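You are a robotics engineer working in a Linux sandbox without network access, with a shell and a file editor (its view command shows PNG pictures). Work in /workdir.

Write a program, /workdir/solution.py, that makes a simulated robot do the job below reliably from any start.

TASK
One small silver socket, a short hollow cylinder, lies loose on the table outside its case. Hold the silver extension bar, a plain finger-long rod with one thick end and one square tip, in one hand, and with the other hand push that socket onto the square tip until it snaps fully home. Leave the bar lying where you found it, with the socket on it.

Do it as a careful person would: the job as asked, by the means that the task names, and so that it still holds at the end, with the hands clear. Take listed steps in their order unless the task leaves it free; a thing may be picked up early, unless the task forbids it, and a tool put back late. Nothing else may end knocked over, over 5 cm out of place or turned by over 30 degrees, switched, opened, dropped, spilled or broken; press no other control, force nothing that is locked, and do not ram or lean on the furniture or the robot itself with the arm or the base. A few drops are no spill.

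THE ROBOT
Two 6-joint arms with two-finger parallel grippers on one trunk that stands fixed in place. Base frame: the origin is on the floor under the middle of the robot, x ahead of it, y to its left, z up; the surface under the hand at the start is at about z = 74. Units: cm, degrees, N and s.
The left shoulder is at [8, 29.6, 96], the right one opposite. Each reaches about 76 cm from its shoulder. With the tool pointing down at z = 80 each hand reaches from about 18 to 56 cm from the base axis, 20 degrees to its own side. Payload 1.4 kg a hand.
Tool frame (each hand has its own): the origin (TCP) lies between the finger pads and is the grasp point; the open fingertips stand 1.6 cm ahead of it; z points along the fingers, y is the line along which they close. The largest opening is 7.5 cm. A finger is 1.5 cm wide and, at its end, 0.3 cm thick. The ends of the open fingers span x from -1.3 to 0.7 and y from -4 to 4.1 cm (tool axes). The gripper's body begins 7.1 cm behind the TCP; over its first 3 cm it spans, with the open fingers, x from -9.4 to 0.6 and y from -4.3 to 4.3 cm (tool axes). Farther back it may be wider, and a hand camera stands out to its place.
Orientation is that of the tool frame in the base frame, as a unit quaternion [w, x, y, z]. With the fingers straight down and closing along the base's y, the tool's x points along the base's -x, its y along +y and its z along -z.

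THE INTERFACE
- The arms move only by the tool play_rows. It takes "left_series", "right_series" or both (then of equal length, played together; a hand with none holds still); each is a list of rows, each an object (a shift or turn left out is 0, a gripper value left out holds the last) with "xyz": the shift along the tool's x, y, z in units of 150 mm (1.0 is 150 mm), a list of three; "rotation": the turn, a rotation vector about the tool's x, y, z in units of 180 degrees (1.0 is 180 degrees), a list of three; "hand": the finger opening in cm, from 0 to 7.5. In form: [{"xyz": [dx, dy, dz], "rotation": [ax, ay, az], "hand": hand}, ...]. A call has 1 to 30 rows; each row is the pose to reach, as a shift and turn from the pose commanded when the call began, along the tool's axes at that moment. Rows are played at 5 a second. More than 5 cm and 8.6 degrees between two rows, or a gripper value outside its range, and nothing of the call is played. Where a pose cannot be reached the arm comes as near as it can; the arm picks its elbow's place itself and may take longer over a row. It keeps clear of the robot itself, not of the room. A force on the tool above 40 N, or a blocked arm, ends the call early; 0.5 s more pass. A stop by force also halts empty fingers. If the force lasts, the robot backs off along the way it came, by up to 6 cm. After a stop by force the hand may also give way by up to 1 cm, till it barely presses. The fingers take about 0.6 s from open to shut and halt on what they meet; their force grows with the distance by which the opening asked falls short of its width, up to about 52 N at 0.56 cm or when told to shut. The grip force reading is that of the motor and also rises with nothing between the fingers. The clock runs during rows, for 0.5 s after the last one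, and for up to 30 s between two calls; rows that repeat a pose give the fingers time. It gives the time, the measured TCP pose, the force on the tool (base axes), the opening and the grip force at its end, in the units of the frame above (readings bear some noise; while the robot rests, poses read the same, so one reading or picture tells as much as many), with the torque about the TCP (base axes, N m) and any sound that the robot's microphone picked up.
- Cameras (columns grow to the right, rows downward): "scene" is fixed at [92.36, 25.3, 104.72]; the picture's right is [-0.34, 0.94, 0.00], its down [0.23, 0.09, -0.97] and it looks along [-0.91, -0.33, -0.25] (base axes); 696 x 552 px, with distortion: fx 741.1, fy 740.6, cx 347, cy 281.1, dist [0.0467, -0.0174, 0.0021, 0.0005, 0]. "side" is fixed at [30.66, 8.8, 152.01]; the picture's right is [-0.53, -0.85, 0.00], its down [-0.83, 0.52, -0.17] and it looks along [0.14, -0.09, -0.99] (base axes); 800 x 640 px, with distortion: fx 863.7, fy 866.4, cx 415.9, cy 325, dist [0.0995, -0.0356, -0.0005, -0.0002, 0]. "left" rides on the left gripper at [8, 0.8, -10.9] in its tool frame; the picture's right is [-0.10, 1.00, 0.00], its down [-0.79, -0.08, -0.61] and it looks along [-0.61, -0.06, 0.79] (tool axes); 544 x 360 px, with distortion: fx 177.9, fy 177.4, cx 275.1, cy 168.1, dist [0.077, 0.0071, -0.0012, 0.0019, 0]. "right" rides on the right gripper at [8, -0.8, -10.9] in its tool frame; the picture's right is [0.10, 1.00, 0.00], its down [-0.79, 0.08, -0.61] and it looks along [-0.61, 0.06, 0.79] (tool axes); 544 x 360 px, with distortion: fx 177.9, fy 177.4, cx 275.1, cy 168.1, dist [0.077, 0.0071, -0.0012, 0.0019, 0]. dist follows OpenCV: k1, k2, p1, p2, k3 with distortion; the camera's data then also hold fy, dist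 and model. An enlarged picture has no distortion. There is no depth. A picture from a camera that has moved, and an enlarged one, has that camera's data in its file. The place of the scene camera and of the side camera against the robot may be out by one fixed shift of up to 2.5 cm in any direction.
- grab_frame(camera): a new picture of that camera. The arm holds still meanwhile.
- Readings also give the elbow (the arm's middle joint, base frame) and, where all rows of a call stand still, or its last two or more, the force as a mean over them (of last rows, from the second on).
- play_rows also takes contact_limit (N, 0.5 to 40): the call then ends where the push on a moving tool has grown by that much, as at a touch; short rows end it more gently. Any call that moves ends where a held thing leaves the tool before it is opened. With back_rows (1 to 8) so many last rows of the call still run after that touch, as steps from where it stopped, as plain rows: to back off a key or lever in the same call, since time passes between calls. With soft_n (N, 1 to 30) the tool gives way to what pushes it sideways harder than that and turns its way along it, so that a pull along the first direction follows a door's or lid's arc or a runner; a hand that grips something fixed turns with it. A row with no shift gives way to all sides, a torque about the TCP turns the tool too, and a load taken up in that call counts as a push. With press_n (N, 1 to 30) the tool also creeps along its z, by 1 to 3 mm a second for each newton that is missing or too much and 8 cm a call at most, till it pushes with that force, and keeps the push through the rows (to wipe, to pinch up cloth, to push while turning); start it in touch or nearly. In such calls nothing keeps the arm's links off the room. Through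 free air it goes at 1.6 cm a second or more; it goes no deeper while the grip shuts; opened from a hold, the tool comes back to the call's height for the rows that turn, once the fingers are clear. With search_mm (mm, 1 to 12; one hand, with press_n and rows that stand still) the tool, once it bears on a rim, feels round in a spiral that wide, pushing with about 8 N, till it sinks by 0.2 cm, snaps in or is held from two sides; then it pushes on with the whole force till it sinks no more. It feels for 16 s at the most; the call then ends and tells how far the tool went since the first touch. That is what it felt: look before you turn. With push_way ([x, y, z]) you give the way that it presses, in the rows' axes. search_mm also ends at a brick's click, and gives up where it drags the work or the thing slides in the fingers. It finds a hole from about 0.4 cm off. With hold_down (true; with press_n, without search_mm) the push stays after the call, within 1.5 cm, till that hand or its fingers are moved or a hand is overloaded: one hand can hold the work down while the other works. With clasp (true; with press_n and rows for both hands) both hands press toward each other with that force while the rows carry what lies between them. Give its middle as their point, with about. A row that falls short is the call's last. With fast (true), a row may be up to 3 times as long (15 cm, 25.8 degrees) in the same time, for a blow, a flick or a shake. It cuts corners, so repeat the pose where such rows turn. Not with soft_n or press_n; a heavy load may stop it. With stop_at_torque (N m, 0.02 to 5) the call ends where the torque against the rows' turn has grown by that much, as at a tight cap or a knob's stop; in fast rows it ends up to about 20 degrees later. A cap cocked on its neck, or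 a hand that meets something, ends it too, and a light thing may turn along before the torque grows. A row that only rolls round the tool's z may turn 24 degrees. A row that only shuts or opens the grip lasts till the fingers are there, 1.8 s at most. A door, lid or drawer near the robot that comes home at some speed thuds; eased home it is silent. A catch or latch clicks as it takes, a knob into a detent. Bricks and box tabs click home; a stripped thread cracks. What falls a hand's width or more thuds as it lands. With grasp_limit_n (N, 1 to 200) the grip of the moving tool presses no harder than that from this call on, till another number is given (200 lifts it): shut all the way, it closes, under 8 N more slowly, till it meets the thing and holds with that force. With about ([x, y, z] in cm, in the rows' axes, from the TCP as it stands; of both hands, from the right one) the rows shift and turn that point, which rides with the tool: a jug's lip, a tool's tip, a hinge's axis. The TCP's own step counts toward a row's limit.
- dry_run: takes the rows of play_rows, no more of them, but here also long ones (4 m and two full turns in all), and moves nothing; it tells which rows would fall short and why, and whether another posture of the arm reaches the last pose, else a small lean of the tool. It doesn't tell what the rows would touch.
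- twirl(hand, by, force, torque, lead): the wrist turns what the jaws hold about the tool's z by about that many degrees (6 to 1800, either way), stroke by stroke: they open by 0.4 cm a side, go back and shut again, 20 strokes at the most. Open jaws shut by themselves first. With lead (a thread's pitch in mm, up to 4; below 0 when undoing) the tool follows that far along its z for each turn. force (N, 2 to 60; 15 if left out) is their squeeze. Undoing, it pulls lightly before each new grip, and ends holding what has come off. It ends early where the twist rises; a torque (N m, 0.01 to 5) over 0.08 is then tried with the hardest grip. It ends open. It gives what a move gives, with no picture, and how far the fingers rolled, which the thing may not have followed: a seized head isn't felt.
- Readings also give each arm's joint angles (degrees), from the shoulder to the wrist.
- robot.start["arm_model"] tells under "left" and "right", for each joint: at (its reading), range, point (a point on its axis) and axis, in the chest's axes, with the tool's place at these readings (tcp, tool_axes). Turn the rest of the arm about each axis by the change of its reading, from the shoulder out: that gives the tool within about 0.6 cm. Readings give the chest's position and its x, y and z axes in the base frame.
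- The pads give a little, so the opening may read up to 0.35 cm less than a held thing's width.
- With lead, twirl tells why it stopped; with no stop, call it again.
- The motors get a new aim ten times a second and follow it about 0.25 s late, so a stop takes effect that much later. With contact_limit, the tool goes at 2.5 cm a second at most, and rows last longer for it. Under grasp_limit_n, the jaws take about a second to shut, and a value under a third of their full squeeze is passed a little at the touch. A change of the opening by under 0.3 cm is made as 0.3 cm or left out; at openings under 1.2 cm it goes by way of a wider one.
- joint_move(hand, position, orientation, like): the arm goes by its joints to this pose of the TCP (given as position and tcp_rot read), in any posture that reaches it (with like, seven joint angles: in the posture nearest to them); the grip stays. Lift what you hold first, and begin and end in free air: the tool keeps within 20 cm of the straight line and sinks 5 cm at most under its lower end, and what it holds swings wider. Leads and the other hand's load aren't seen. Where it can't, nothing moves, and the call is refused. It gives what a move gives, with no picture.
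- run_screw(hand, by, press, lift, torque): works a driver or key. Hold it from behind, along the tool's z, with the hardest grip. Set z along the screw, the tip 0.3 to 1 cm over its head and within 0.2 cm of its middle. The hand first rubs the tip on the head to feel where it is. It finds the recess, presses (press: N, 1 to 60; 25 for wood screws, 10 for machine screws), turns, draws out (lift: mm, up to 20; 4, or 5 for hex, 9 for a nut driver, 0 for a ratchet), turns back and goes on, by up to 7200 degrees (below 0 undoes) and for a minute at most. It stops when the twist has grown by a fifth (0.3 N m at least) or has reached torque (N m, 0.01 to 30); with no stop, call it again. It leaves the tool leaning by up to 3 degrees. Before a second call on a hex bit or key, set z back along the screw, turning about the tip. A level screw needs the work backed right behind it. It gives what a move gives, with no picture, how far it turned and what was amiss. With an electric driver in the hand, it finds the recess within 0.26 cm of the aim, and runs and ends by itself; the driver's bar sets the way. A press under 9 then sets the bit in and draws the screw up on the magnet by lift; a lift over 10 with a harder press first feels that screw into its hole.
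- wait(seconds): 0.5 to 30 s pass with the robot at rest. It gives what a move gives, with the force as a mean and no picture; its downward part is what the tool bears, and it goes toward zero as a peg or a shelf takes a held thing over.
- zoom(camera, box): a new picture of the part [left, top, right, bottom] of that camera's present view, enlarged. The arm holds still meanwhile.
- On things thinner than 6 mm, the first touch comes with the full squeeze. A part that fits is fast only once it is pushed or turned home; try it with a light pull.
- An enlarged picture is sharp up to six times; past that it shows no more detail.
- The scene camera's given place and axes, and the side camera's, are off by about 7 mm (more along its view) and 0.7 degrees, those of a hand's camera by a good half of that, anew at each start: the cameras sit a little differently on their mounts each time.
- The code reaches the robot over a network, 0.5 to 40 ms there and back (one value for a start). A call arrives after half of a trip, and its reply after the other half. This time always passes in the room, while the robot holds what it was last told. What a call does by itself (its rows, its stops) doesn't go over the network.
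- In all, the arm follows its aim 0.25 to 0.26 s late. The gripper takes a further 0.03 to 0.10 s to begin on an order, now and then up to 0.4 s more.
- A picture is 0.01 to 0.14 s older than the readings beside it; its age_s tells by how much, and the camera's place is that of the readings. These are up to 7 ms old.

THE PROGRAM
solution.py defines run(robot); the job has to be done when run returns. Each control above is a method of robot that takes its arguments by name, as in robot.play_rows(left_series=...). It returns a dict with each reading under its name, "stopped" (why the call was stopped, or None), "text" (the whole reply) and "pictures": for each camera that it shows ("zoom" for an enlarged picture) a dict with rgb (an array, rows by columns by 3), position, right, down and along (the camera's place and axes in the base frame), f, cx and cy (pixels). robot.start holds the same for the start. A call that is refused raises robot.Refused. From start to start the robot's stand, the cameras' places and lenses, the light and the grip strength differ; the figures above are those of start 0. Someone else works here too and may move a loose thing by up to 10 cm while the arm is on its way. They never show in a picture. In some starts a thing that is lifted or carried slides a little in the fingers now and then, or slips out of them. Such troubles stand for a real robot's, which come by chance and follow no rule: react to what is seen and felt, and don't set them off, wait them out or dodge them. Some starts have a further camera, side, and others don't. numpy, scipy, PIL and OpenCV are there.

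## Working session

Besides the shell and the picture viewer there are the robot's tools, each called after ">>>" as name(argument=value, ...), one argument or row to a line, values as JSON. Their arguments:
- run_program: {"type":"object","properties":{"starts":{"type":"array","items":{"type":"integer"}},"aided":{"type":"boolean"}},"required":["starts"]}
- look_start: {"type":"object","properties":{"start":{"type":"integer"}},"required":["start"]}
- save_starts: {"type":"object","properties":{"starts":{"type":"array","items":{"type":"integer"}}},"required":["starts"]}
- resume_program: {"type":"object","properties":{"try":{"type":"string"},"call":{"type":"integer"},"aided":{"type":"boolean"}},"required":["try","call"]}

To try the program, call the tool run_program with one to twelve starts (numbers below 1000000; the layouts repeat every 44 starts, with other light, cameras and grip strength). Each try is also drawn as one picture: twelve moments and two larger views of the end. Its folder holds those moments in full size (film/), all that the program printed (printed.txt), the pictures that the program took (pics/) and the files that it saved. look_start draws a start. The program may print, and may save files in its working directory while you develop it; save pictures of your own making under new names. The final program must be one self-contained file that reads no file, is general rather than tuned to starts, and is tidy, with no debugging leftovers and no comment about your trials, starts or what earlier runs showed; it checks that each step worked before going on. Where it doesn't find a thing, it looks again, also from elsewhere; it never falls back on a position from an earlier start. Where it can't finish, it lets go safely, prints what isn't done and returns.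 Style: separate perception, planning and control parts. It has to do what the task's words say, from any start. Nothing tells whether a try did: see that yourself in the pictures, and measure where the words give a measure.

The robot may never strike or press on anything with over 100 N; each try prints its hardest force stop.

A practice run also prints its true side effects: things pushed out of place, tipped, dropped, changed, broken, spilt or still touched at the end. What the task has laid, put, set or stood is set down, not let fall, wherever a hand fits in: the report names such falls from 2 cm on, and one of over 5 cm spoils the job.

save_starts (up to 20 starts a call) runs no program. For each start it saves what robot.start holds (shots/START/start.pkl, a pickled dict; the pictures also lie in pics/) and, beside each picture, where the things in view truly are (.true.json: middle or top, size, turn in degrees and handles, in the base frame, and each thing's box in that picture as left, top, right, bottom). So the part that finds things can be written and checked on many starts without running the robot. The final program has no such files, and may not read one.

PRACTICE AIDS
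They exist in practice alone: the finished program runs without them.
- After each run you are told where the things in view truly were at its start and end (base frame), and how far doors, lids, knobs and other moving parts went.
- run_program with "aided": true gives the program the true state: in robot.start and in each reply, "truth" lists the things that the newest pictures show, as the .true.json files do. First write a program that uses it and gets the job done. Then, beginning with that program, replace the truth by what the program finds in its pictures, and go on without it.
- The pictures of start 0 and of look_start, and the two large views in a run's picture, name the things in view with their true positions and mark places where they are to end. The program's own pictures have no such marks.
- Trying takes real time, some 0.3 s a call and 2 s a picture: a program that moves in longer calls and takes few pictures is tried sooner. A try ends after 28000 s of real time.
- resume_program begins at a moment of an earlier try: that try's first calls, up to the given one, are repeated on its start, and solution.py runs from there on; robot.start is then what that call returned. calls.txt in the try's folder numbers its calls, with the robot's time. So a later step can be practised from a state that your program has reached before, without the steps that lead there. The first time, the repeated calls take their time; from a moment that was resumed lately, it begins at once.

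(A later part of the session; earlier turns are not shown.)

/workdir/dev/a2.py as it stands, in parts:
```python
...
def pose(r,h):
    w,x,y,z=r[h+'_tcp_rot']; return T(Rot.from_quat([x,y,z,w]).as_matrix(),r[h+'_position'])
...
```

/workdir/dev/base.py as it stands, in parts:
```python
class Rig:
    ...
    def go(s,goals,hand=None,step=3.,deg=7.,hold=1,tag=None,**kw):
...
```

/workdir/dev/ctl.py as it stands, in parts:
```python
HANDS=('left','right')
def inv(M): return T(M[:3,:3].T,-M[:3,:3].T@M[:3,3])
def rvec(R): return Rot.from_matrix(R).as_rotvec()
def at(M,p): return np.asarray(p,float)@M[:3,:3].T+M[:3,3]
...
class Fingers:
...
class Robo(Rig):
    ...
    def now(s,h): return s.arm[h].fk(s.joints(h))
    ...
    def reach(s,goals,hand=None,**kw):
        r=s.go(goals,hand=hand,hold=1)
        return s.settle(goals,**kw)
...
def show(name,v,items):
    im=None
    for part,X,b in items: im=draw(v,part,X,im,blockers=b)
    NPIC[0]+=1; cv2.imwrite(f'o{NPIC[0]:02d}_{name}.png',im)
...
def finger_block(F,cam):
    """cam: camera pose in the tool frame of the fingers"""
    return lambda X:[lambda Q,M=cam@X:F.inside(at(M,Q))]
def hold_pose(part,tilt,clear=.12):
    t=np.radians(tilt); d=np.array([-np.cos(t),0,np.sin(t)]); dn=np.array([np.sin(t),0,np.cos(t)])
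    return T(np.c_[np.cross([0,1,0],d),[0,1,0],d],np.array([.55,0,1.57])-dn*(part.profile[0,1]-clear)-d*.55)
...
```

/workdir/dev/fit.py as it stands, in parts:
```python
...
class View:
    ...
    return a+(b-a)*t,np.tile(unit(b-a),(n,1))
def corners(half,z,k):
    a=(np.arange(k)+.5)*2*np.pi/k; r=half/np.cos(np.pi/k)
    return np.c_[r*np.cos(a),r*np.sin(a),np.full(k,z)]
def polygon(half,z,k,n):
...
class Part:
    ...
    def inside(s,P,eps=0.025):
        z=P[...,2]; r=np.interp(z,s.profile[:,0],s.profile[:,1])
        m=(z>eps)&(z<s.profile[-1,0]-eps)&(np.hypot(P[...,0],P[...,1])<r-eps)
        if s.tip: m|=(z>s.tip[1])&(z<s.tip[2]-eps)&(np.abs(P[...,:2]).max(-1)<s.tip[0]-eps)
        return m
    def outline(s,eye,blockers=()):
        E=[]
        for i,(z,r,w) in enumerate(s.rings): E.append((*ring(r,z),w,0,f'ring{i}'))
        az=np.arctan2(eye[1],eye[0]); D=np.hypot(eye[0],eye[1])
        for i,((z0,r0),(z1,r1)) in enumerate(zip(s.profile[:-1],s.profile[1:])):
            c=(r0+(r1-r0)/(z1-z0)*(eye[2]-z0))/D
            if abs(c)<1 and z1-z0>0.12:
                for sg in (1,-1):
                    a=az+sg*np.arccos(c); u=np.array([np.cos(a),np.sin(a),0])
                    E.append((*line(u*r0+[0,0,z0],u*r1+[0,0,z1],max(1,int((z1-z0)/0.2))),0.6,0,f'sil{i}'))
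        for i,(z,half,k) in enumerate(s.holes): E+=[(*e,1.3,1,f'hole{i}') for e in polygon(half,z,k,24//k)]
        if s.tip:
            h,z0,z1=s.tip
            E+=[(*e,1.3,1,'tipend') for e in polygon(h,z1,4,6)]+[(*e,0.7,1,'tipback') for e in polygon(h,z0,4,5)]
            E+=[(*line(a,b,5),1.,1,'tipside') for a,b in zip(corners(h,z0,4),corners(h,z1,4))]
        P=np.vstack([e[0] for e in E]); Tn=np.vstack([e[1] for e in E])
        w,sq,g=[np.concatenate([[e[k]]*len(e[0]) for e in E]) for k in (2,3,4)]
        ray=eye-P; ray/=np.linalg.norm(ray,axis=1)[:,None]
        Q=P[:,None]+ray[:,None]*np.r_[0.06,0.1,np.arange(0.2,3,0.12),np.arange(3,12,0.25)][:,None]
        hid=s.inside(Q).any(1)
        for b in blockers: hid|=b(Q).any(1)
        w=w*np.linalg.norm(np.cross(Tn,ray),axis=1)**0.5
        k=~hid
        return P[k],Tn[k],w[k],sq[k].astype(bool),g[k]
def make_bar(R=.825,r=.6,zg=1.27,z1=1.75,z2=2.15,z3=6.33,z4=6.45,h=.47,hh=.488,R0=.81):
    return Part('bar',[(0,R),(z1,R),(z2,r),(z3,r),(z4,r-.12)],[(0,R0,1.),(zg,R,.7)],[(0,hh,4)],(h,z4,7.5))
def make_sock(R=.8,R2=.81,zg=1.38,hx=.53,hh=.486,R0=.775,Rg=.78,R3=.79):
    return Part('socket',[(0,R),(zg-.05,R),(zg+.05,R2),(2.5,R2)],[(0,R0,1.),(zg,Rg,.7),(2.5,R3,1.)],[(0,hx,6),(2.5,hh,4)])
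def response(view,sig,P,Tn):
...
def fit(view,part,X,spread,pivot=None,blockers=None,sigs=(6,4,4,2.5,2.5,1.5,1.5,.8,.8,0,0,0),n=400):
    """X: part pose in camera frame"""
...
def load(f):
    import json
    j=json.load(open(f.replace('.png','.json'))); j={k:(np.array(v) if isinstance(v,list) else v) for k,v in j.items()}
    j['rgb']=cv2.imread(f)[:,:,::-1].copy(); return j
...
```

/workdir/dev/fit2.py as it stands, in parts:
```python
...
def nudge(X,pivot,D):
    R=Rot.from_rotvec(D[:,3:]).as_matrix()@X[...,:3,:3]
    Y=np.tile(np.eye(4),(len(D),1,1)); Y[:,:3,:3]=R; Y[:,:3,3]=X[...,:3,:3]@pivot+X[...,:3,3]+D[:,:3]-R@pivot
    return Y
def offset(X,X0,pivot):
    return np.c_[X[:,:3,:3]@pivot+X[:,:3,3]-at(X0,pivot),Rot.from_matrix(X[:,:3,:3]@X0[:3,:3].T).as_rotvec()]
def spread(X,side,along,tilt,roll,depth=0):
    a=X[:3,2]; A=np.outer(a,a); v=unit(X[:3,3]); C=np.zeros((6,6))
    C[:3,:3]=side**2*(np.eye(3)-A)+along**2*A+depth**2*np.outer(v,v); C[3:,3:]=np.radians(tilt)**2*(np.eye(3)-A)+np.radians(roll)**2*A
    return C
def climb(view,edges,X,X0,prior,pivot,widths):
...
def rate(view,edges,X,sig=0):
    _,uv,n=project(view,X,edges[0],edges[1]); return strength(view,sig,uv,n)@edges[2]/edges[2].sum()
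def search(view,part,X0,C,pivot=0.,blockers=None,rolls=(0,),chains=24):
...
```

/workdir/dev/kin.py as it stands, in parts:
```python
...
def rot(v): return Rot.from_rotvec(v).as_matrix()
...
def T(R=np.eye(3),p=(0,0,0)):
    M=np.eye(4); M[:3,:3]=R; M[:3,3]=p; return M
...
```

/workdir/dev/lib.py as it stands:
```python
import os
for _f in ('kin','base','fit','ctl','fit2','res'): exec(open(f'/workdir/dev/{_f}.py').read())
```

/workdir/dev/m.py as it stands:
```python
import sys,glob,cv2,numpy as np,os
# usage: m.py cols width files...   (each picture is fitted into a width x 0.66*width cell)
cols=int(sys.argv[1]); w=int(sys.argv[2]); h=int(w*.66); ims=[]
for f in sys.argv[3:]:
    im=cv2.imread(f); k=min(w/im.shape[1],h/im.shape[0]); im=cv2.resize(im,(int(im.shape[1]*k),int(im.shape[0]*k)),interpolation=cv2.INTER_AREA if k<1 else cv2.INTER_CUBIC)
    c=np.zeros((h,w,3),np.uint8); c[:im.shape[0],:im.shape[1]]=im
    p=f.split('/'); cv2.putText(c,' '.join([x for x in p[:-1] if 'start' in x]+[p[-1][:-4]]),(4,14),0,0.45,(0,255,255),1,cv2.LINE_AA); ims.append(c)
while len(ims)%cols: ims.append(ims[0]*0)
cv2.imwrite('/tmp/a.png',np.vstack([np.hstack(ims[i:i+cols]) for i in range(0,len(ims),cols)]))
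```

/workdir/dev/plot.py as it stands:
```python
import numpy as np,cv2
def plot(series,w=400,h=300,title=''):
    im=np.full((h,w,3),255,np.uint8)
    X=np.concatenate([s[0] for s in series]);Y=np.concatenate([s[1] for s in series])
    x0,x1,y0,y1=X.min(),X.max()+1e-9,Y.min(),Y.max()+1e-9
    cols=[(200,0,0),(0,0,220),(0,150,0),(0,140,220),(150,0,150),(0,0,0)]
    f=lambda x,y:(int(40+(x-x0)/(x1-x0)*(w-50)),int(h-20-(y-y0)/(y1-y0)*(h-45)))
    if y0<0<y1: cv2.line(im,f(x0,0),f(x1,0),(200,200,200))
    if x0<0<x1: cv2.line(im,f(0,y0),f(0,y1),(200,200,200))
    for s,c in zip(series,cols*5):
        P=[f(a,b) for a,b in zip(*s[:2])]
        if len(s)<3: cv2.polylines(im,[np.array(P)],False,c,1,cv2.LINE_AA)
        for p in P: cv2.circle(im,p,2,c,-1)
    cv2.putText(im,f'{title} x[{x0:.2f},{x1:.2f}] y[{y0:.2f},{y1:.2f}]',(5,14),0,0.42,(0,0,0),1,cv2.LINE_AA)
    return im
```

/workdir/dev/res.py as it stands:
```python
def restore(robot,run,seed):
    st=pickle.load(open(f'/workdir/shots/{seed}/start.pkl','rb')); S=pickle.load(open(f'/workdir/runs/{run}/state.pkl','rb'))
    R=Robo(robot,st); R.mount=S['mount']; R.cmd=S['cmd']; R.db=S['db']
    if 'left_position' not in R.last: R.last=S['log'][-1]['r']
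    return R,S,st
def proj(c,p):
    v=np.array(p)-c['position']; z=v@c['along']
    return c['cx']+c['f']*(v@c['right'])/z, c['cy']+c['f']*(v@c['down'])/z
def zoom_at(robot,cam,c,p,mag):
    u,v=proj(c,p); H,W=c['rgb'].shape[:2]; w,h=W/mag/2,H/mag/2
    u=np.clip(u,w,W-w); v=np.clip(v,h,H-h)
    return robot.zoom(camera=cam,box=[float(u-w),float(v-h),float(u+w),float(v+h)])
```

```bash
cd /workdir; cat dev/a6.py dev/a7.py; python3 - <<'E'
import pickle
d=pickle.load(open('/workdir/dev/a3.pkl','rb')); print(type(d),len(d)); print([type(x) for x in d[0]] if isinstance(d,list) else d.keys())
E
cat dev/a3.py
```

```text
for f in 'kin base fit ctl'.split(): exec(open(f+'.py').read())
from plot import *; import sys; sys.path.append('..'); from mont import montage
np.set_printoptions(precision=2,suppress=True,linewidth=200)
st=pickle.load(open('../shots/0/start.pkl','rb'))
class F: start=st
R=Robo(F); log=pickle.load(open('../runs/007_start0/state.pkl','rb'))['log']
S=[]
for a,b in zip(log[:-1],log[1:]):
    if b['tag']!='settle': continue
    for h in HANDS:
        R.last=a['r']; q0=R.joints(h); R.last=b['r']; q1=R.joints(h)
        qc=R.arm[h].ik(b['cmd'][h],q1)[0]
        if np.allclose(a['cmd'][h],b['cmd'][h]): continue
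        S.append(np.degrees([qc-q0,q1-q0,qc-q1]))
S=np.array(S)
for s in S[-16:]: print('lead0',s[0],'moved',s[1])
cv2.imwrite('/tmp/a.png',montage([plot([(S[:,0,j],S[:,1,j],0)],450,330,title=f'j{j+1} moved vs lead') for j in range(6)],3))
for f in 'kin base fit ctl fit2'.split(): exec(open(f+'.py').read())
import time,glob,sys; sys.path.append('..'); from mont import montage
np.set_printoptions(precision=3,suppress=True,linewidth=200)
S=pickle.load(open('../runs/007_start0/state.pkl','rb')); bar=make_bar(); sock=make_sock()
Z=sorted(glob.glob('../runs/007_start0/pics/*zoom.png'))
def rel(part,X):
    D=inv(hold_pose(part,32))@X; return np.r_[D[:3,3],np.degrees(D[:2,2]),np.degrees(np.arctan2(D[1,0],D[0,0]))%(90 if part is bar else 60)]
out=[]
for i,h,part,X0,w in ((4,'left',bar,S['Xb'],3),(5,'left',bar,S['Xb'],1.6),(12,'left',bar,S['Xb'],1.6),(11,'right',sock,S['Xs'],1.54),(13,'right',sock,S['Xs'],1.54)):
    v=View(load(Z[i]),S['mount'][h]); b=finger_block(Fingers(w),v.pose)
    for k in range(3):
        t=time.time(); Xc=inv(v.pose)@X0
        X,sc,H=search(v,part,Xc,spread(Xc,.2,.3,2,10),0,b)
        print(i,part.name,round(sc,3),rel(part,v.pose@X),round(time.time()-t,2),np.sqrt(np.diag(np.linalg.inv(H)))*[1,1,1,57,57,57])
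    out.append(crop(draw(v,part,X,blockers=b),v,part,X))
cv2.imwrite('/tmp/a.png',montage(out,5))
<class 'list'> 9
[<class 'str'>, <class 'str'>, <class 'numpy.ndarray'>]
exec(open('kin.py').read()); exec(open('fit.py').read())
import sys,time; sys.path.append('..'); from mont import montage
bar=make_bar(); sock=make_sock()
W={'bar':axis_pose([48,4.95,74.85],[0,-1,-.035]),'socket':axis_pose([43.45,-5,74.8],[1,0,0])}
out=[];res=[]
for f,parts in [('004_start0/pics/001',(bar,sock)),('004_start0/pics/002',(bar,sock)),('006_start0/pics/020',(bar,sock)),('006_start0/pics/027',(sock,)),('006_start0/pics/018',(bar,)),('006_start0/pics/026',(sock,))]:
    v=View(load(f'../runs/{f}_zoom.png'))
    for part in parts:
        t=time.time(); best=[]
        X0=np.linalg.inv(v.pose)@W[part.name]
        for k in range(12):
            X=X0@T(rot([0,0,np.pi/12*k]))
            P,Tn,w,sq,_=part.outline(np.linalg.inv(X)[:3,3])
            D=np.zeros((41*41,6)); D[:,:2]=np.mgrid[-20:21,-20:21].reshape(2,-1).T*0.09
            R,p=vary(X,np.array([0,0,part.length/2]),D); sc=response(v,4,*place(R,p,D[:,5],P,Tn,sq))@w
            i=sc.argmax(); best.append(fit(v,part,T(R[i],p[i]),[.05,.05,.5,.04,.04,.1],sigs=(4,2.5,2.5,1.5,1.5,.8,.8,0,0,0)))
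        best.sort(key=lambda b:-b[1]); X=best[0][0]; Wd=v.pose@X
        print(f,part.name,np.round([b[1] for b in best[:6]],2),Wd[:3,3].round(2),Wd[:3,2].round(3),np.degrees(np.arctan2(Wd[2,0],Wd[2,1])).round(1),round(time.time()-t,1))
        c=crop(draw(v,part,X),v,part,X); s=min(1,600/c.shape[1],420/c.shape[0]); out.append(cv2.resize(c,None,fx=s,fy=s,interpolation=cv2.INTER_AREA)); res.append((f,part.name,X))
cv2.imwrite('/tmp/a.png',montage(out,3)); pickle.dump(res,open('a3.pkl','wb'))
```

```bash
cd /workdir; python3 - <<'E'
s=open('dev/fit.py').read()
s=s.replace("""def corners(half,z,k):
    a=(np.arange(k)+.5)*2*np.pi/k; r=half/np.cos(np.pi/k)
    return np.c_[r*np.cos(a),r*np.sin(a),np.full(k,z)]""","""def corners(half,z,k):
    a=(np.arange(k)+.5)*2*np.pi/k; r=np.broadcast_to(half,2)/np.cos(np.pi/k)
    return np.c_[r[0]*np.cos(a),r[1]*np.sin(a),np.full(k,z)]""")
s=s.replace("h=.47,hh=.488,R0=.81):","h=.47,ha=.475,hb=.53,R0=.81):").replace("[(0,hh,4)],(h,z4,7.5))","[(0,(ha,hb),4)],(h,z4,7.5))")
s=s.replace("hx=.53,hh=.486,","hx=.53,ha=.468,hb=.53,").replace("[(0,hx,6),(2.5,hh,4)])","[(0,hx,6),(2.5,(ha,hb),4)])")
s=s.replace("np.arange(3,12,0.25)","np.arange(3,20,0.3)")
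open('dev/fit.py','w').write(s)
E
cat > dev/a11.py <<'E'
exec(open('/workdir/dev/lib.py').read())
import glob
np.set_printoptions(precision=3,suppress=True,linewidth=200)
S=pickle.load(open('runs/007_start0/state.pkl','rb')); Z=sorted(glob.glob('runs/007_start0/pics/*zoom.png'))
mk={'bar':make_bar,'socket':make_sock}; O=[]
for n,pic,X in pickle.load(open('dev/a8.pkl','rb')):
    k=.4 if n=='socket' else .7
    pic2=dict(pic); pic2['rgb']=cv2.resize(pic['rgb'],None,fx=k,fy=k,interpolation=cv2.INTER_AREA); pic2['f']=pic['f']*k; pic2['cx']=(pic['cx']+.5)*k-.5; pic2['cy']=(pic['cy']+.5)*k-.5
    Xh=S['Xb'] if n=='bar' else S['Xs']; F=Fingers(1.6)
    v=View(pic2); b=lambda X,Xh=Xh,v=v,X0=X:[lambda Q,M=Xh@T(rot([0,0,0]))@inv(X0)@X:F.inside(at(M,Q))]
    X,sc,H=search(v,mk[n](),X,spread(X,.05,.05,1,3,.5),1.2,None,rolls=np.radians([0,90,30,-30,60,-60] if n=='socket' else [0,90])); O.append([n,v,X,None]); print(n,round(sc,2))
for i,h,n,X0,w in ((3,'left','bar',S['Xb'],3),(4,'left','bar',S['Xb'],3),(5,'left','bar',S['Xb'],1.6),(12,'left','bar',S['Xb'],1.6),(9,'right','socket',S['Xs'],3),(10,'right','socket',S['Xs'],3),(11,'right','socket',S['Xs'],1.54),(13,'right','socket',S['Xs'],1.54)):
    v=View(load(Z[i]),S['mount'][h]); b=finger_block(Fingers(w),v.pose); Xc=inv(v.pose)@X0
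    X,sc,H=search(v,mk[n](),Xc,spread(Xc,.2,.3,2,10),0,b,rolls=np.radians([0,90] if n=='bar' else [0])); O.append([n,v,X,b])
    D=inv(hold_pose(mk[n](),32))@v.pose@X; print(i,n,round(sc,2),D[:3,3],np.degrees(D[:2,2]),np.degrees(np.arctan2(D[1,0],D[0,0])).round(1))
P={'bar':dict(R=.825,r=.6,zg=1.27,z1=1.75,z2=2.15,z3=6.33,z4=6.45,h=.47,ha=.475,hb=.53,R0=.81),'socket':dict(R=.8,R2=.81,zg=1.38,hx=.53,ha=.468,hb=.53,R0=.775,Rg=.78,R3=.79)}
def total(n,p,keep=False):
    part=mk[n](**p); t=[]
    for o in O:
        if o[0]!=n: continue
        _,v,X,b=o; E=part.outline(inv(X)[:3,3],b(X) if b else ())[:3]
        Y,_=climb(v,E,X[None],X,np.linalg.inv(spread(X,.2,.3,2,10,.5)),np.zeros(3),(1.5,1.2,1.2,1.2)); t.append(rate(v,E,Y)[0])
        if keep: o[2]=Y[0]
    return np.mean(t)
for n in P:
    for it in range(3):
        for k in P[n]:
            ds=np.array([-.03,-.015,0,.015,.03])*(2 if k[0]=='z' else 1); sc=[total(n,{**P[n],k:P[n][k]+d}) for d in ds]
            P[n][k]=round(P[n][k]+ds[np.argmax(sc)]*.7,3); total(n,P[n],True)
        print(n,round(total(n,P[n]),3),{k:float(v) for k,v in P[n].items()})
E
time python3 dev/a11.py
```

```text
bar 0.6
bar 0.44
bar 0.53
bar 0.54
bar 0.55
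socket 0.76
socket 0.5
socket 0.48
socket 0.51
socket 0.46
socket 0.53
3 bar 0.63 [ 0.321 -0.031  0.115] [-0.381  0.291] 163.0
4 bar 0.6 [ 0.12  -0.041  0.134] [-0.186  0.233] 163.1
5 bar 0.63 [ 0.163 -0.016  0.174] [-0.08  -0.106] 164.0
12 bar 0.65 [ 0.191 -0.047  0.24 ] [-0.063  0.278] 162.4
9 socket 0.52 [ 0.262 -0.05  -0.071] [-0.525  0.206] 121.8
10 socket 0.55 [ 0.071 -0.02  -0.033] [-0.192  0.09 ] 122.9
11 socket 0.65 [ 0.016 -0.017  0.057] [0.543 1.035] 120.1
13 socket 0.67 [ 0.013 -0.019  0.052] [0.533 0.86 ] 121.0
bar 0.61 {'R': 0.835, 'r': 0.61, 'zg': 1.291, 'z1': 1.771, 'z2': 2.129, 'z3': 6.372, 'z4': 6.471, 'h': 0.47, 'ha': 0.475, 'hb': 0.52, 'R0': 0.81}
bar 0.611 {'R': 0.835, 'r': 0.61, 'zg': 1.291, 'z1': 1.771, 'z2': 2.15, 'z3': 6.393, 'z4': 6.471, 'h': 0.47, 'ha': 0.475, 'hb': 0.52, 'R0': 0.81}
bar 0.611 {'R': 0.835, 'r': 0.61, 'zg': 1.291, 'z1': 1.771, 'z2': 2.171, 'z3': 6.393, 'z4': 6.471, 'h': 0.47, 'ha': 0.475, 'hb': 0.52, 'R0': 0.81}
socket 0.608 {'R': 0.81, 'R2': 0.82, 'zg': 1.38, 'hx': 0.54, 'ha': 0.479, 'hb': 0.509, 'R0': 0.775, 'Rg': 0.759, 'R3': 0.79}
socket 0.619 {'R': 0.81, 'R2': 0.82, 'zg': 1.38, 'hx': 0.54, 'ha': 0.5, 'hb': 0.488, 'R0': 0.775, 'Rg': 0.738, 'R3': 0.79}
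socket 0.63 {'R': 0.81, 'R2': 0.82, 'zg': 1.38, 'hx': 0.54, 'ha': 0.51, 'hb': 0.467, 'R0': 0.775, 'Rg': 0.717, 'R3': 0.79}
real	0m15.653s
user	0m15.233s
sys	0m0.201s
```

```bash
cd /workdir; python3 - <<'E'
import re
s=open('dev/fit.py').read()
s=re.sub(r"def make_bar\(.*\):","def make_bar(R=.83,r=.605,zg=1.29,z1=1.77,z2=2.15,z3=6.38,z4=6.47,h=.47,ha=.475,hb=.52,R0=.81):",s)
s=re.sub(r"def make_sock\(.*\):","def make_sock(R=.805,R2=.815,zg=1.38,hx=.54,ha=.468,hb=.515,R0=.775,Rg=.76,R3=.79):",s)
open('dev/fit.py','w').write(s)
E
cat > dev/pair.py <<'E'
OTHER={'left':'right','right':'left'}
FLIP=T(np.diag([1.,-1,-1]))
def blockdiag(*B):
    import scipy.linalg; return scipy.linalg.block_diag(*B)
class Pair:
    """held[h]: part pose in tool frame; skew: world correction of the right tool relative to left readings"""
    def __init__(s,R,parts,held):
        s.R=R; s.parts=parts; s.held={h:held[h].copy() for h in HANDS}; s.skew=np.eye(4)
        s.P=blockdiag(*[spread(held[h],.15,.25,2,6) for h in HANDS],np.diag([.8**2]*3+[np.radians(3)**2]*3))
        s.seen=None
    def state(s,x,H):
        held={h:nudge(s.held[h],np.zeros(3),x[None,6*i:6*i+6])[0] for i,h in enumerate(HANDS)}
        c=at(H['right']@s.held['right'],[0,0,s.parts['right'].length])
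        return held,nudge(s.skew,c,x[None,12:])[0]
    def world(s,H,x=np.zeros(18)):
        held,skew=s.state(x,H); tool={'left':H['left'],'right':skew@H['right']}
        return tool,{h:tool[h]@held[h] for h in HANDS}
    def sight(s,v,cam,h,H,rolls=(0,),name=None):
        part=s.parts[h]; pv=0. if cam==h else part.length; pivot=np.array([0,0,pv])
        def predict(x):
            tool,W=s.world(H,x); return inv(tool[cam]@v.pose)@W[h]
        X0=predict(np.zeros(18)); J=offset(np.array([predict(1e-4*e) for e in np.eye(18)]),X0,pivot).T/1e-4
        C=J@s.P@J.T+spread(X0,.01,.01,.2,.5,.05)
        tool,W=s.world(H); camW=tool[cam]@v.pose; F={k:Fingers(s.R.last[k+'_width']) for k in HANDS}
        def block(X):
            own=inv(tool[h])@W[h]; B=[lambda Q:F[h].inside(at(own,Q))]
            if cam!=h:
                B+=[lambda Q,M=v.pose@X:F[cam].inside(at(M,Q),.1),lambda Q,M=inv(W[cam])@camW@X:s.parts[cam].inside(at(M,Q),-.04)]
            return B
        if len(rolls)>1:
            F_=[search(v,part,X0@T(rot([0,0,r])),C,pv,block) for r in rolls]; k=int(np.argmax([f[1] for f in F_])); print('rolls',np.round([f[1] for f in F_],2))
            s.held[h]=s.held[h]@T(rot([0,0,rolls[k]])); X0=X0@T(rot([0,0,rolls[k]])); X,sc,I=F_[k]
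        else: X,sc,I=search(v,part,X0,C,pv,block)
        d=offset(X[None],X0,pivot)[0]; Ci=np.linalg.inv(C)
        if sc>.25:
            Cm=np.linalg.inv(I+1e-6*Ci)+spread(X0,.01,.01,.2,.5,.05); post=np.linalg.inv(np.linalg.inv(Cm)+Ci)
            K=s.P@J.T@Ci; s.held,s.skew=s.state(K@d,H); s.P=s.P-K@(C-post)@K.T
        return sc,X,block,d
    def look(s,rolls=(0,),noise=(.1,.3),tag=''):
        R=s.R; H={h:R.now(h) for h in HANDS}; s.P[12:,12:]+=np.diag([noise[0]**2]*3+[np.radians(noise[1])**2]*3)
        for i,h in enumerate(HANDS): s.P[6*i:6*i+6,6*i:6*i+6]+=spread(s.held[h],.02,.02,.3,1)
        tool,W=s.world(H); V={}
        for h in HANDS:
            o=OTHER[h]; Lo=s.parts[o].length
            V[h]=R.look(h,at(inv(tool[h]),np.vstack([at(W[h],[[0,0,0]]),at(W[o],[[0,0,Lo],[0,0,max(0,Lo-4)]])])),1.15)
        res={}
        for cam,h in (('left','left'),('right','right'),('right','left'),('left','right')):
            res[cam,h]=s.sight(V[cam],cam,h,H,rolls if (cam,h)==('left','right') else (0,))
        tool,W=s.world(H)
        for cam in HANDS: show(tag+cam,V[cam],[(s.parts[h],inv(tool[cam]@V[cam].pose)@W[h],res[cam,h][2]) for h in HANDS])
        print(tag,'scores',[round(r[0],2) for r in res.values()],'rel',s.report(H),'skew',(at(s.skew,W['right'][:3,3])-W['right'][:3,3]).round(2),np.degrees(rvec(s.skew[:3,:3])).round(1))
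    def relative(s,H,x=np.zeros(18)):
        _,W=s.world(H,x)
        return inv(W['left']@T(p=[0,0,s.parts['left'].length]))@W['right']@T(p=[0,0,s.parts['right'].length])@FLIP
    def report(s,H=None):
        H=H or {h:s.R.now(h) for h in HANDS}
        Y=s.relative(H); J=np.array([s.relative(H,1e-4*e)[:3,3]-Y[:3,3] for e in np.eye(18)]).T/1e-4
        roll=(np.degrees(np.arctan2(Y[1,0],Y[0,0]))+45)%90-45
        return f"{Y[:3,3].round(2)}+-{np.sqrt(np.diag(J@s.P@J.T)).round(2)} tilt {np.degrees(Y[:2,2]).round(1)} roll {roll:.1f}"
    def goal(s,gap,side=(0,0),HL=None):
        H={h:s.R.now(h) for h in HANDS}; Y=s.relative(H); k=np.round(np.arctan2(Y[1,0],Y[0,0])/(np.pi/2))
        Wb=(H['left'] if HL is None else HL)@s.held['left']
        return inv(s.skew)@Wb@T(rot([0,0,k*np.pi/2]),[*side,s.parts['left'].length+gap])@FLIP@T(p=[0,0,-s.parts['right'].length])@inv(s.held['right'])
E
sed -i "s/'fit2','res'/'fit2','res','pair'/" dev/lib.py
cat > dev/mk.sh <<'E'
cd /workdir/dev; cat kin.py base.py fit.py ctl.py fit2.py res.py pair.py "$@" > ../solution.py
E
cat > dev/e5.py <<'E'
def run(robot):
    np.set_printoptions(precision=2,suppress=True,linewidth=200)
    R,S,st=restore(robot,'007_start0',0); bar=make_bar(); sock=make_sock()
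    P=Pair(R,{'left':bar,'right':sock},{'left':S['Xb'],'right':S['Xs']})
    G=R.cmd['right'].copy(); a=(R.now('left')@S['Xb'])[:3,2]; t=R.now('left')[:3,:3]@[-np.sin(.56),0,-np.cos(.56)]
    R.go({'right':T(G[:3,:3],G[:3,3]+a*3+t*.5)},hold=2)
    P.look(rolls=np.radians([0,60,120]),tag='a')
    for gap in (5,3,1.5,.6):
        R.reach({'right':P.goal(gap)},poi={'right':at(P.held['right'],[0,0,2.5])},verbose=True)
        P.look(tag=f'g{gap}')
    robot.wait(seconds=.5)
    pickle.dump(dict(mount=R.mount,cmd=R.cmd,db=R.db,held=P.held,skew=P.skew,P=P.P,log=R.log),open('state.pkl','wb'))
E
bash dev/mk.sh e5.py
```

```text
(no output)
```

>>> resume_program(
  try="007_start0",
  call=78,
)

```text
start 0: the program ran to its end; ended at 118 s after 48 calls; force stops 0; side effects: extension bar was pushed out of place; extension bar is still touched; socket is still touched; picture: runs/009_start0/film.png
truly, at the start (base frame, cm): extension bar middle [48.0, 1.2, 74.7], turned 0.0 degrees; 10 mm socket middle [44.7, -5.0, 74.8], turned -90.0 degrees; 2.1 mm hex key middle [54.8, -19.6, 74.4], turned -170.0 degrees; multimeter dial middle [58.6, 31.0, 77.9], turned to -60.0 degrees (shut -60.0, open 60.0); 2.2 mm hex key middle [56.6, -17.0, 75.7], turned -74.0 degrees; 3 mm hex key middle [56.7, -15.9, 75.7], turned -74.0 degrees; 2.5 mm hex key middle [56.7, -16.5, 75.7], turned -74.0 degrees; 2 mm hex key middle [56.7, -17.2, 75.7], turned -74.0 degrees; 1.5 mm hex key middle [56.8, -17.6, 75.7], turned -74.0 degrees; 1.3 mm hex key middle [56.8, -17.9, 75.7], turned -74.0 degrees; 4 mm hex key middle [55.8, -19.0, 74.2], turned 8.0 degrees; hex key holder middle [58.0, -15.3, 74.9], turned -74.0 degrees; 4.5 mm hex key middle [57.7, -16.6,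 75.2], turned -74.0 degrees; 5 mm hex key middle [57.8, -15.9, 75.2], turned -74.0 degrees; 3.5 mm hex key middle [57.8, -17.8, 75.2], turned -74.0 degrees; 6 mm hex key middle [57.8, -15.0, 75.2], turned -74.0 degrees
truly, at the end (base frame, cm): extension bar middle [33.4, 2.5, 83.5], turned 1.0 degrees; 10 mm socket middle [29.1, -5.3, 82.2], turned -15.0 degrees; 3 mm hex key middle [56.7, -15.9, 75.7], turned -74.0 degrees; 2.5 mm hex key middle [56.7, -16.5, 75.7], turned -74.0 degrees; 2.2 mm hex key middle [56.6, -17.0, 75.7], turned -74.0 degrees; hex key holder middle [58.0, -15.3, 74.9], turned -74.0 degrees; 6 mm hex key middle [57.8, -15.0, 75.2], turned -74.0 degrees; 5 mm hex key middle [57.8, -15.9, 75.2], turned -74.0 degrees; 4.5 mm hex key middle [57.7, -16.6, 75.2], turned -74.0 degrees; multimeter dial middle [58.6, 31.0, 77.9], turned to -60.0 degrees (shut -60.0, open 60.0); wall switch middle [48.7, -37.1, 75.6], turned -98.0 degrees; multimeter middle [60.0, 31.0, 75.7], turned -90.0 degrees; black test lead middle [51.4, -38.3, 74.7]; red test lead middle [52.0, -38.7, 76.5]; spare lead with a bare end middle [55.6, -36.9, 76.7]; socket case lid middle [69.1, -14.9, 76.2], turned to -0.0 degrees (shut 0.0, open 165.0)
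truly, parts that move: multimeter dial turns from -60 (shut) to 60 (open) degrees: -60 at the start, -60 to -60 on the way, -60 at the end; socket case lid turns from 0 (shut) to 165 (open) degrees: -0 at the start, -0 to -0 on the way, -0 at the end
rolls [0.26 0.56 0.25]
a scores [0.66, 0.7, 0.47, 0.56] rel [-0.59  0.36  6.76]+-[0.05 0.06 0.17] tilt [-2.   1.1] roll 24.1 skew [ 0.74 -0.68 -0.56] [ 0.9  1.4 -0.1]
settle [[0.68, 7.9], [0.51, 7.4], [2.79, 3.6], [2.76, 3.5], [3.01, 2.3], [3.03, 2.2], [3.04, 2.2], [3.05, 2.1], [3.03, 2.1]]
g5 scores [0.6, 0.6, 0.41, 0.49] rel [-1.45  2.3   5.59]+-[0.07 0.06 0.18] tilt [1.  0.4] roll 1.7 skew [ 1.02 -0.71 -0.4 ] [ 0.7  2.5 -0.3]
settle [[3.1, 12.5], [0.85, 8.6], [0.58, 5.2], [0.6, 5.1], [1.35, 5.6], [2.01, 7.5], [2.86, 8.9], [2.28, 6.7], [2.14, 5.6]]
g3 scores [0.64, 0.62, 0.55, 0.62] rel [-2.06  0.57  2.6 ]+-[0.07 0.06 0.17] tilt [-1.2  1.1] roll 5.6 skew [ 1.07 -0.76 -0.52] [ 0.6  2.  -0. ]
settle [[5.02, 21.2], [0.09, 6.3], [1.33, 3.9], [1.33, 3.9], [1.33, 3.9], [1.45, 3.8], [2.4, 2.1], [2.4, 2.1], [2.37, 1.9]]
g1.5 scores [0.58, 0.59, 0.57, 0.66] rel [-0.35  2.19  2.41]+-[0.05 0.03 0.13] tilt [ 0.8 -0.5] roll 1.5 skew [ 1.14 -0.93 -0.48] [ 0.8  1.9 -0.2]
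settle [[6.94, 28.7], [3.05, 3.5], [2.63, 1.6], [3.99, 1.4], [3.68, 2.4], [5.26, 4.4], [4.66, 2.9], [4.9, 8.4], [5.07, 7.5]]
g0.6 scores [0.54, 0.52, 0.55, 0.0] rel [1.21 4.37 2.73]+-[0.1  0.04 0.15] tilt [ 5.3 -2. ] roll -4.5 skew [ 1.18 -0.93 -0.33] [ 0.7  1.6 -0.3]
```

```bash
cd /workdir; python3 - <<'E'
import pickle
S=pickle.load(open('runs/009_start0/state.pkl','rb'))
for e in S['log'][:12]:
    r=e['r']; print(e['tag'],r['right_joint angles'],r['left_joint angles'],r['right_wrist_force'],r['stopped'],[l for l in r['text'].split('\n') if not l.startswith(('left_','right_','clock','chest'))])
E
python3 dev/m.py 2 900 runs/009_start0/o0[1-4]*.png
```

```text
None [21.8, 38.6, 0.0, 92.1, 64.7, 49.0, -65.1] [53.0, 13.9, 0.0, 157.8, -48.8, 101.7, -58.6] [3.5, 2.5, -1.6] None ["right joints allow a turn about the tool's z of: [190.0, -50.0]"]
None [21.8, 54.8, 0.0, 70.7, 87.0, 44.9, -67.0] [53.0, 13.9, 0.0, 157.8, -48.8, 101.7, -58.6] [-7.0, -2.3, 0.8] None ['right hand out of reach, approached as far as the arm can: row 4 (row 4: joint 4 at its end (1 is at the shoulder); short by 0.6 cm and 7.0 degrees)', "right joints allow a turn about the tool's z of: [190.0, -50.0]"]
settle [21.9, 55.1, 0.0, 70.7, 87.0, 44.2, -67.0] [53.0, 13.9, 0.0, 157.8, -48.8, 101.7, -58.6] [-3.5, -0.4, 0.8] None ["right joints allow a turn about the tool's z of: [190.0, -50.0]"]
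settle [21.7, 59.7, 0.0, 70.1, 87.1, 43.6, -67.5] [52.9, 13.9, 0.0, 157.8, -48.8, 101.7, -58.6] [-4.8, -1.2, 1.0] None ["right joints allow a turn about the tool's z of: [190.0, -50.0]"]
settle [21.7, 59.7, 0.0, 70.1, 87.2, 43.5, -67.4] [52.9, 13.9, 0.0, 157.9, -48.8, 101.7, -58.6] [-0.4, 0.1, 0.4] None ['right hand out of reach, approached as far as the arm can: row 1 (row 1: joint 4 at its end (1 is at the shoulder); short by 1.2 cm and 2.0 degrees)', "right joints allow a turn about the tool's z of: [190.0, -50.0]"]
settle [21.7, 59.7, 0.0, 71.2, 87.2, 43.1, -66.4] [52.9, 13.9, 0.0, 157.9, -48.8, 101.7, -58.6] [4.5, 0.6, -0.7] None ['right hand out of reach, approached as far as the arm can: row 1 (row 1: joint 4 at its end (1 is at the shoulder); short by 0.6 cm and 2.0 degrees)', "right joints allow a turn about the tool's z of: [190.0, -50.0]"]
settle [21.8, 59.7, 0.0, 71.2, 87.2, 43.1, -66.4] [52.9, 13.9, 0.0, 157.9, -48.8, 101.7, -58.6] [3.4, 0.5, -1.2] None ["right joints allow a turn about the tool's z of: [190.0, -50.0]"]
settle [21.8, 59.7, 0.0, 71.3, 87.2, 43.0, -66.4] [52.9, 13.9, 0.0, 157.9, -48.8, 101.7, -58.6] [4.4, 1.8, -1.4] None ["right joints allow a turn about the tool's z of: [190.0, -50.0]"]
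settle [21.9, 59.7, 0.0, 71.3, 87.2, 42.9, -66.3] [52.9, 13.9, 0.0, 157.9, -48.8, 101.7, -58.6] [2.1, 0.4, -1.4] None ["right joints allow a turn about the tool's z of: [190.0, -50.0]"]
settle [21.9, 59.7, 0.0, 71.2, 87.2, 42.9, -66.5] [52.9, 13.9, 0.0, 157.9, -48.8, 101.7, -58.6] [-3.5, -1.4, -0.8] None ["right joints allow a turn about the tool's z of: [190.0, -50.0]"]
None [24.5, 54.0, 0.0, 76.4, 73.8, 43.6, -62.1] [52.9, 13.9, 0.0, 157.9, -48.8, 101.7, -58.6] [4.7, -0.1, -1.4] None ["right joints allow a turn about the tool's z of: [190.0, -50.0]"]
settle [24.2, 56.0, 0.0, 69.5, 83.2, 41.2, -63.6] [52.9, 13.9, 0.0, 157.9, -48.8, 101.7, -58.6] [-4.6, -1.1, 0.0] None ["right joints allow a turn about the tool's z of: [190.0, -50.0]"]
```

View /tmp/a.png

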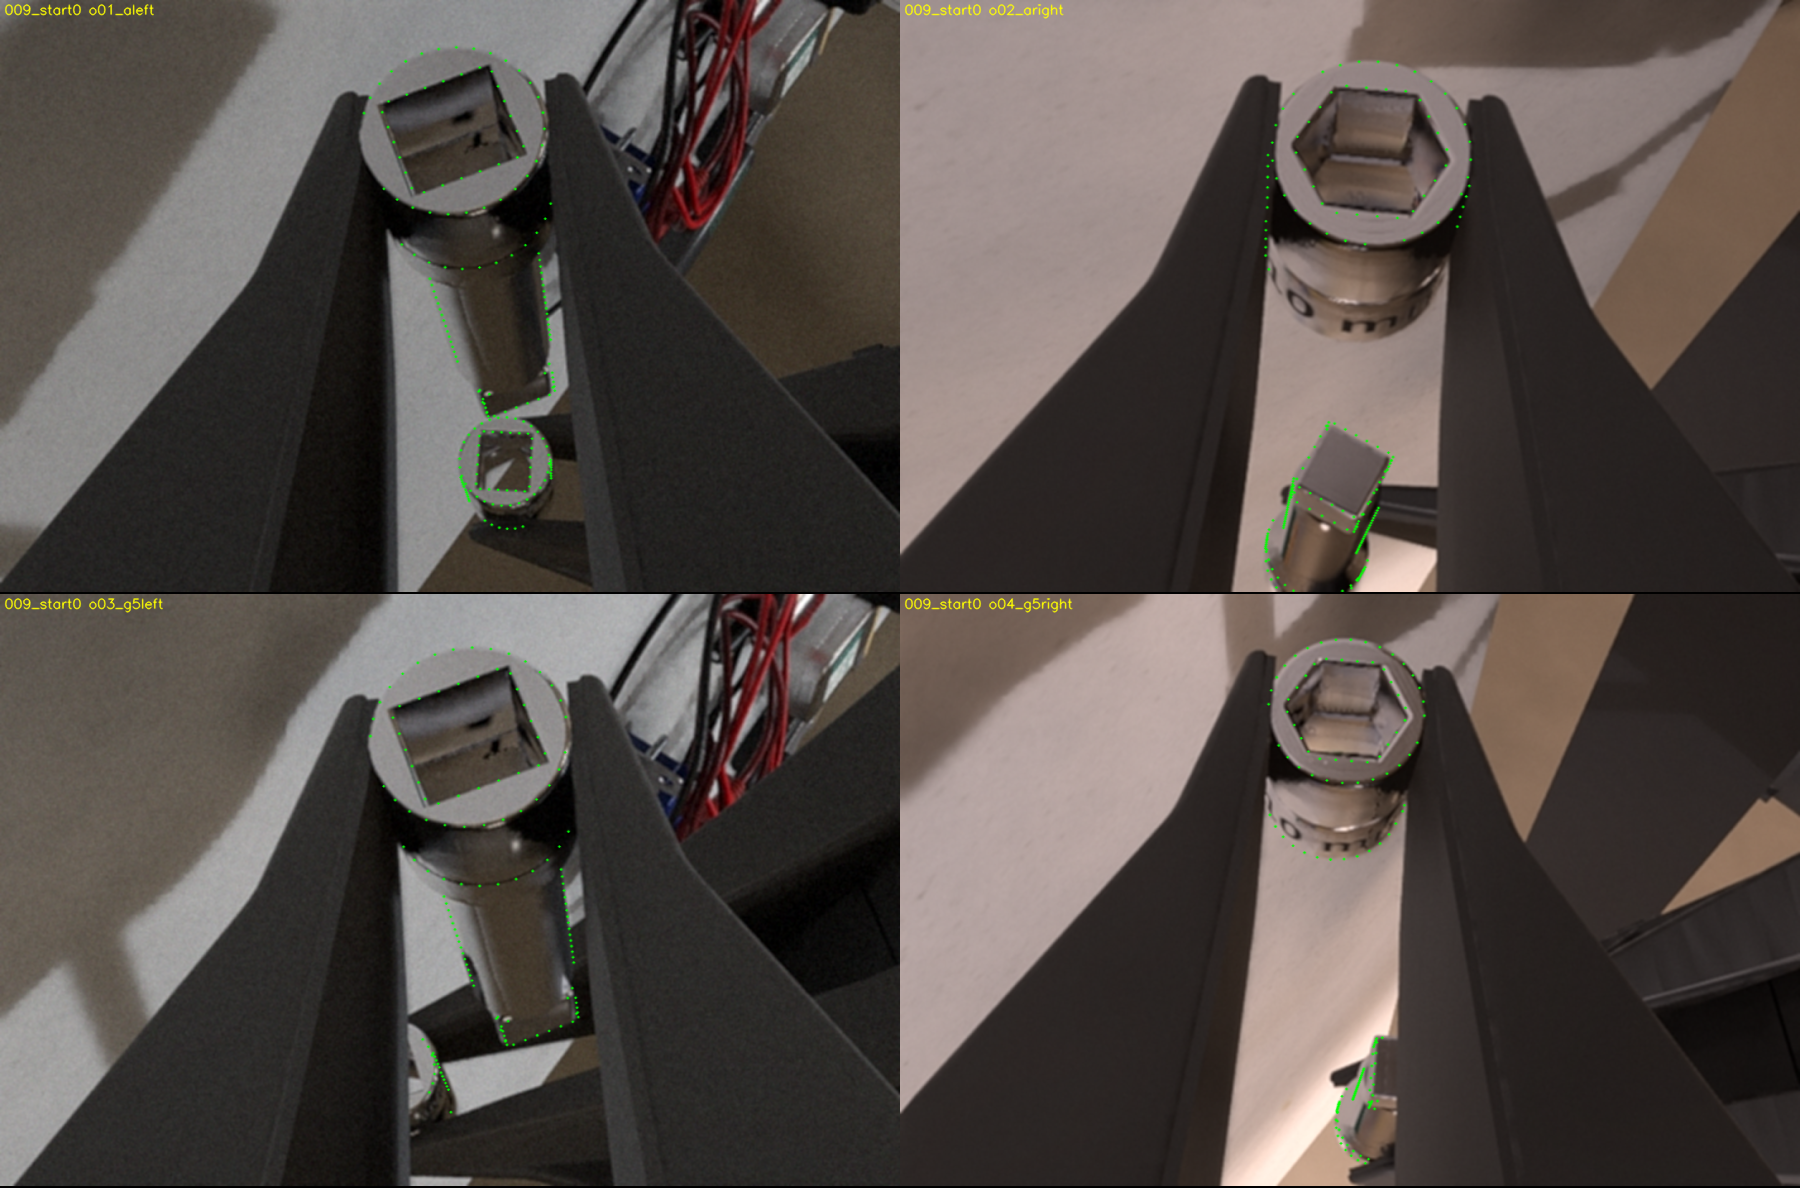

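View /workdir/runs/009_start0/film.png

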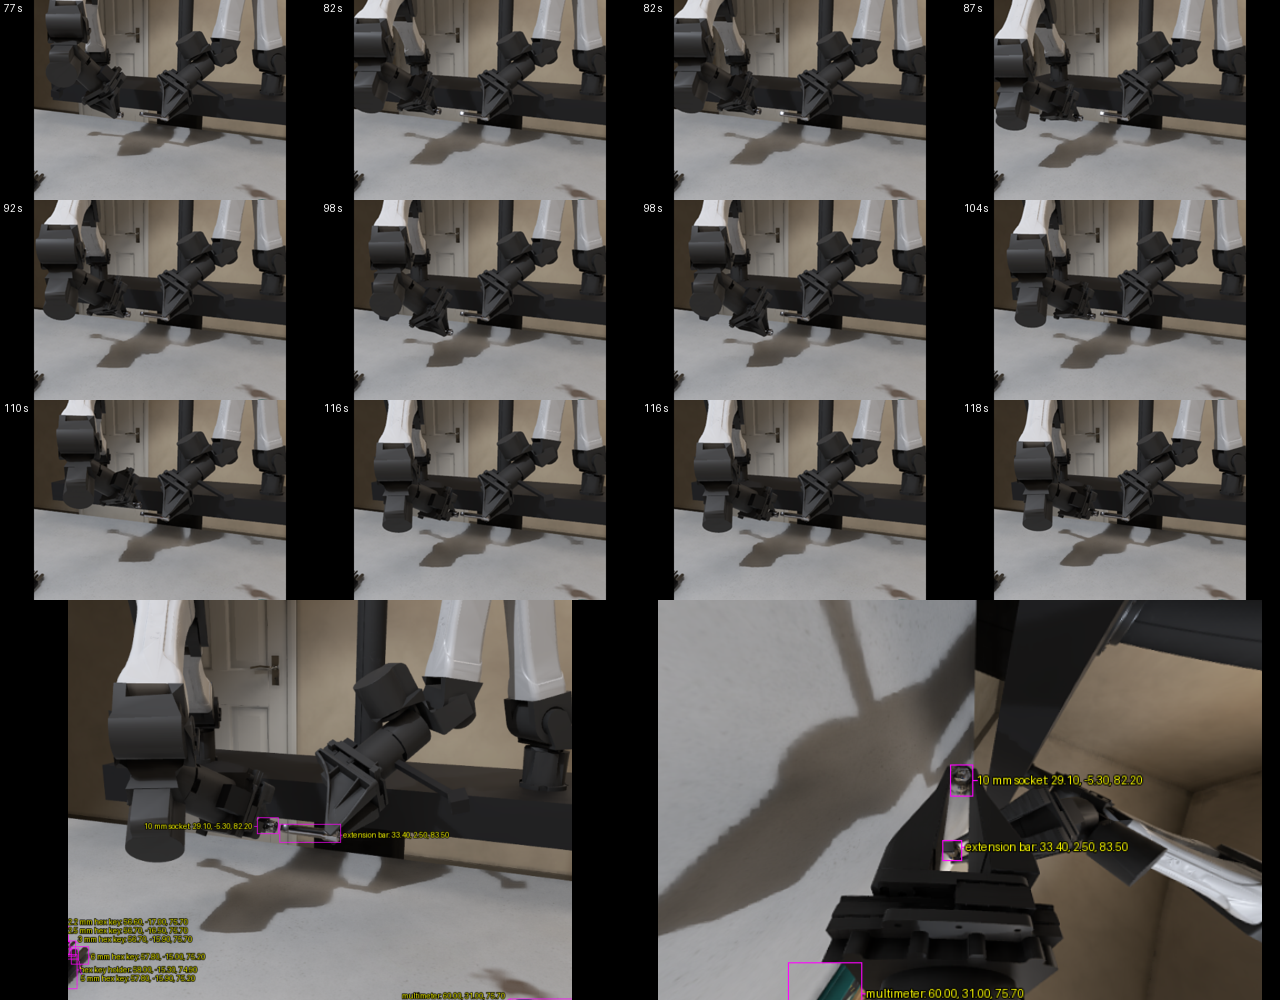

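```bash
cd /workdir; python3 - <<'E'
import pickle,numpy as np
np.set_printoptions(precision=2,suppress=True,linewidth=200)
st=pickle.load(open('shots/0/start.pkl','rb'))
for k,v in st['arm_model']['right'].items(): print(k,np.array(v).tolist())
for s in range(0,12):
    st=pickle.load(open(f'shots/{s}/start.pkl','rb')); print(s,st['chest position'],np.array(st['chest axes'])[0],np.array(st['arm_model']['left']['point'])[0],np.array(st['arm_model']['right']['point'])[0], st['left_position'],st['right_position'])
E
```

```text
at [24.09, 25.89, 0.0, 86.03, 67.79, 89.56, 24.03]
range [[-148.0, 173.0], [-88.0, 118.0], [0.0, 0.0], [2.0, 175.0], [-88.0, 88.0], [2.0, 178.0], [-118.0, 118.0]]
point [[6.0, -30.0, -4.09], [7.82, -29.18, 0.0], [7.82, -29.18, 0.0], [18.35, -24.48, 23.75], [41.14, -14.28, 20.17], [44.78, -12.66, 12.79], [41.18, -14.24, 9.24]]
axis [[0.0, 0.0, 1.0], [-0.4082, 0.9129, 0.0], [0.0, 0.0, 0.0], [-0.4082, 0.9129, 0.0], [-0.4082, 0.9129, 0.0], [-0.9129, -0.4082, -0.005], [0.0014, 0.0091, -1.0]]
slides [False, False, False, False, False, False, False]
tcp [36.8, -14.12, -3.87]
tool_axes [[-1.0, -0.001, -0.0014], [-0.001, 1.0, 0.0091], [0.0014, 0.0091, -1.0]]
0 [-0.01, -0.0, 95.99] [ 1. -0.  0.] [ 6.   30.   -4.09] [  6.   -30.    -4.09] [39.64, 21.87, 92.13] [36.8, -14.13, 92.14]
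1 [-0.0, -0.0, 96.0] [ 1. -0.  0.] [ 6.   30.   -4.09] [  6.   -30.    -4.09] [33.64, 20.73, 98.22] [26.49, -6.22, 95.89]
2 [0.01, 0.0, 95.98] [ 1. -0.  0.] [ 6.   30.   -4.09] [  6.   -30.    -4.09] [31.75, 9.72, 92.12] [35.85, -16.25, 94.9]
3 [-0.0, 0.01, 96.01] [ 1. -0.  0.] [ 6.   30.   -4.09] [  6.   -30.    -4.09] [34.65, 19.24, 94.62] [29.88, -14.84, 98.04]
4 [-0.01, 0.01, 96.01] [ 1. -0.  0.] [ 6.   30.   -4.09] [  6.   -30.    -4.09] [31.11, 11.86, 95.16] [26.42, -7.85, 101.92]
5 [0.01, -0.01, 95.99] [ 1. -0.  0.] [ 6.   30.   -4.09] [  6.   -30.    -4.09] [32.82, 21.95, 99.92] [37.34, -12.28, 92.08]
6 [0.0, 0.01, 96.0] [ 1. -0.  0.] [ 6.   30.   -4.09] [  6.   -30.    -4.09] [31.74, 9.89, 97.41] [29.57, -15.18, 101.87]
7 [0.01, -0.01, 96.01] [ 1. -0.  0.] [ 6.   30.   -4.09] [  6.   -30.    -4.09] [36.15, 16.17, 92.09] [31.7, -10.46, 98.32]
8 [-0.01, -0.0, 96.0] [ 1. -0.  0.] [ 6.   30.   -4.09] [  6.   -30.    -4.09] [30.19, 14.12, 100.85] [31.77, -9.93, 95.33]
9 [0.01, -0.01, 96.0] [ 1. -0.  0.] [ 6.   30.   -4.09] [  6.   -30.    -4.09] [29.76, 15.08, 98.75] [26.26, -7.04, 99.1]
10 [-0.01, 0.02, 96.0] [ 1. -0.  0.] [ 6.   30.   -4.09] [  6.   -30.    -4.09] [35.9, 16.53, 94.2] [38.01, -17.32, 92.12]
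11 [-0.0, -0.0, 96.0] [1. 0. 0.] [ 6.   30.   -4.09] [  6.   -30.    -4.09] [30.16, 14.57, 100.36] [25.17, -10.56, 101.47]
```

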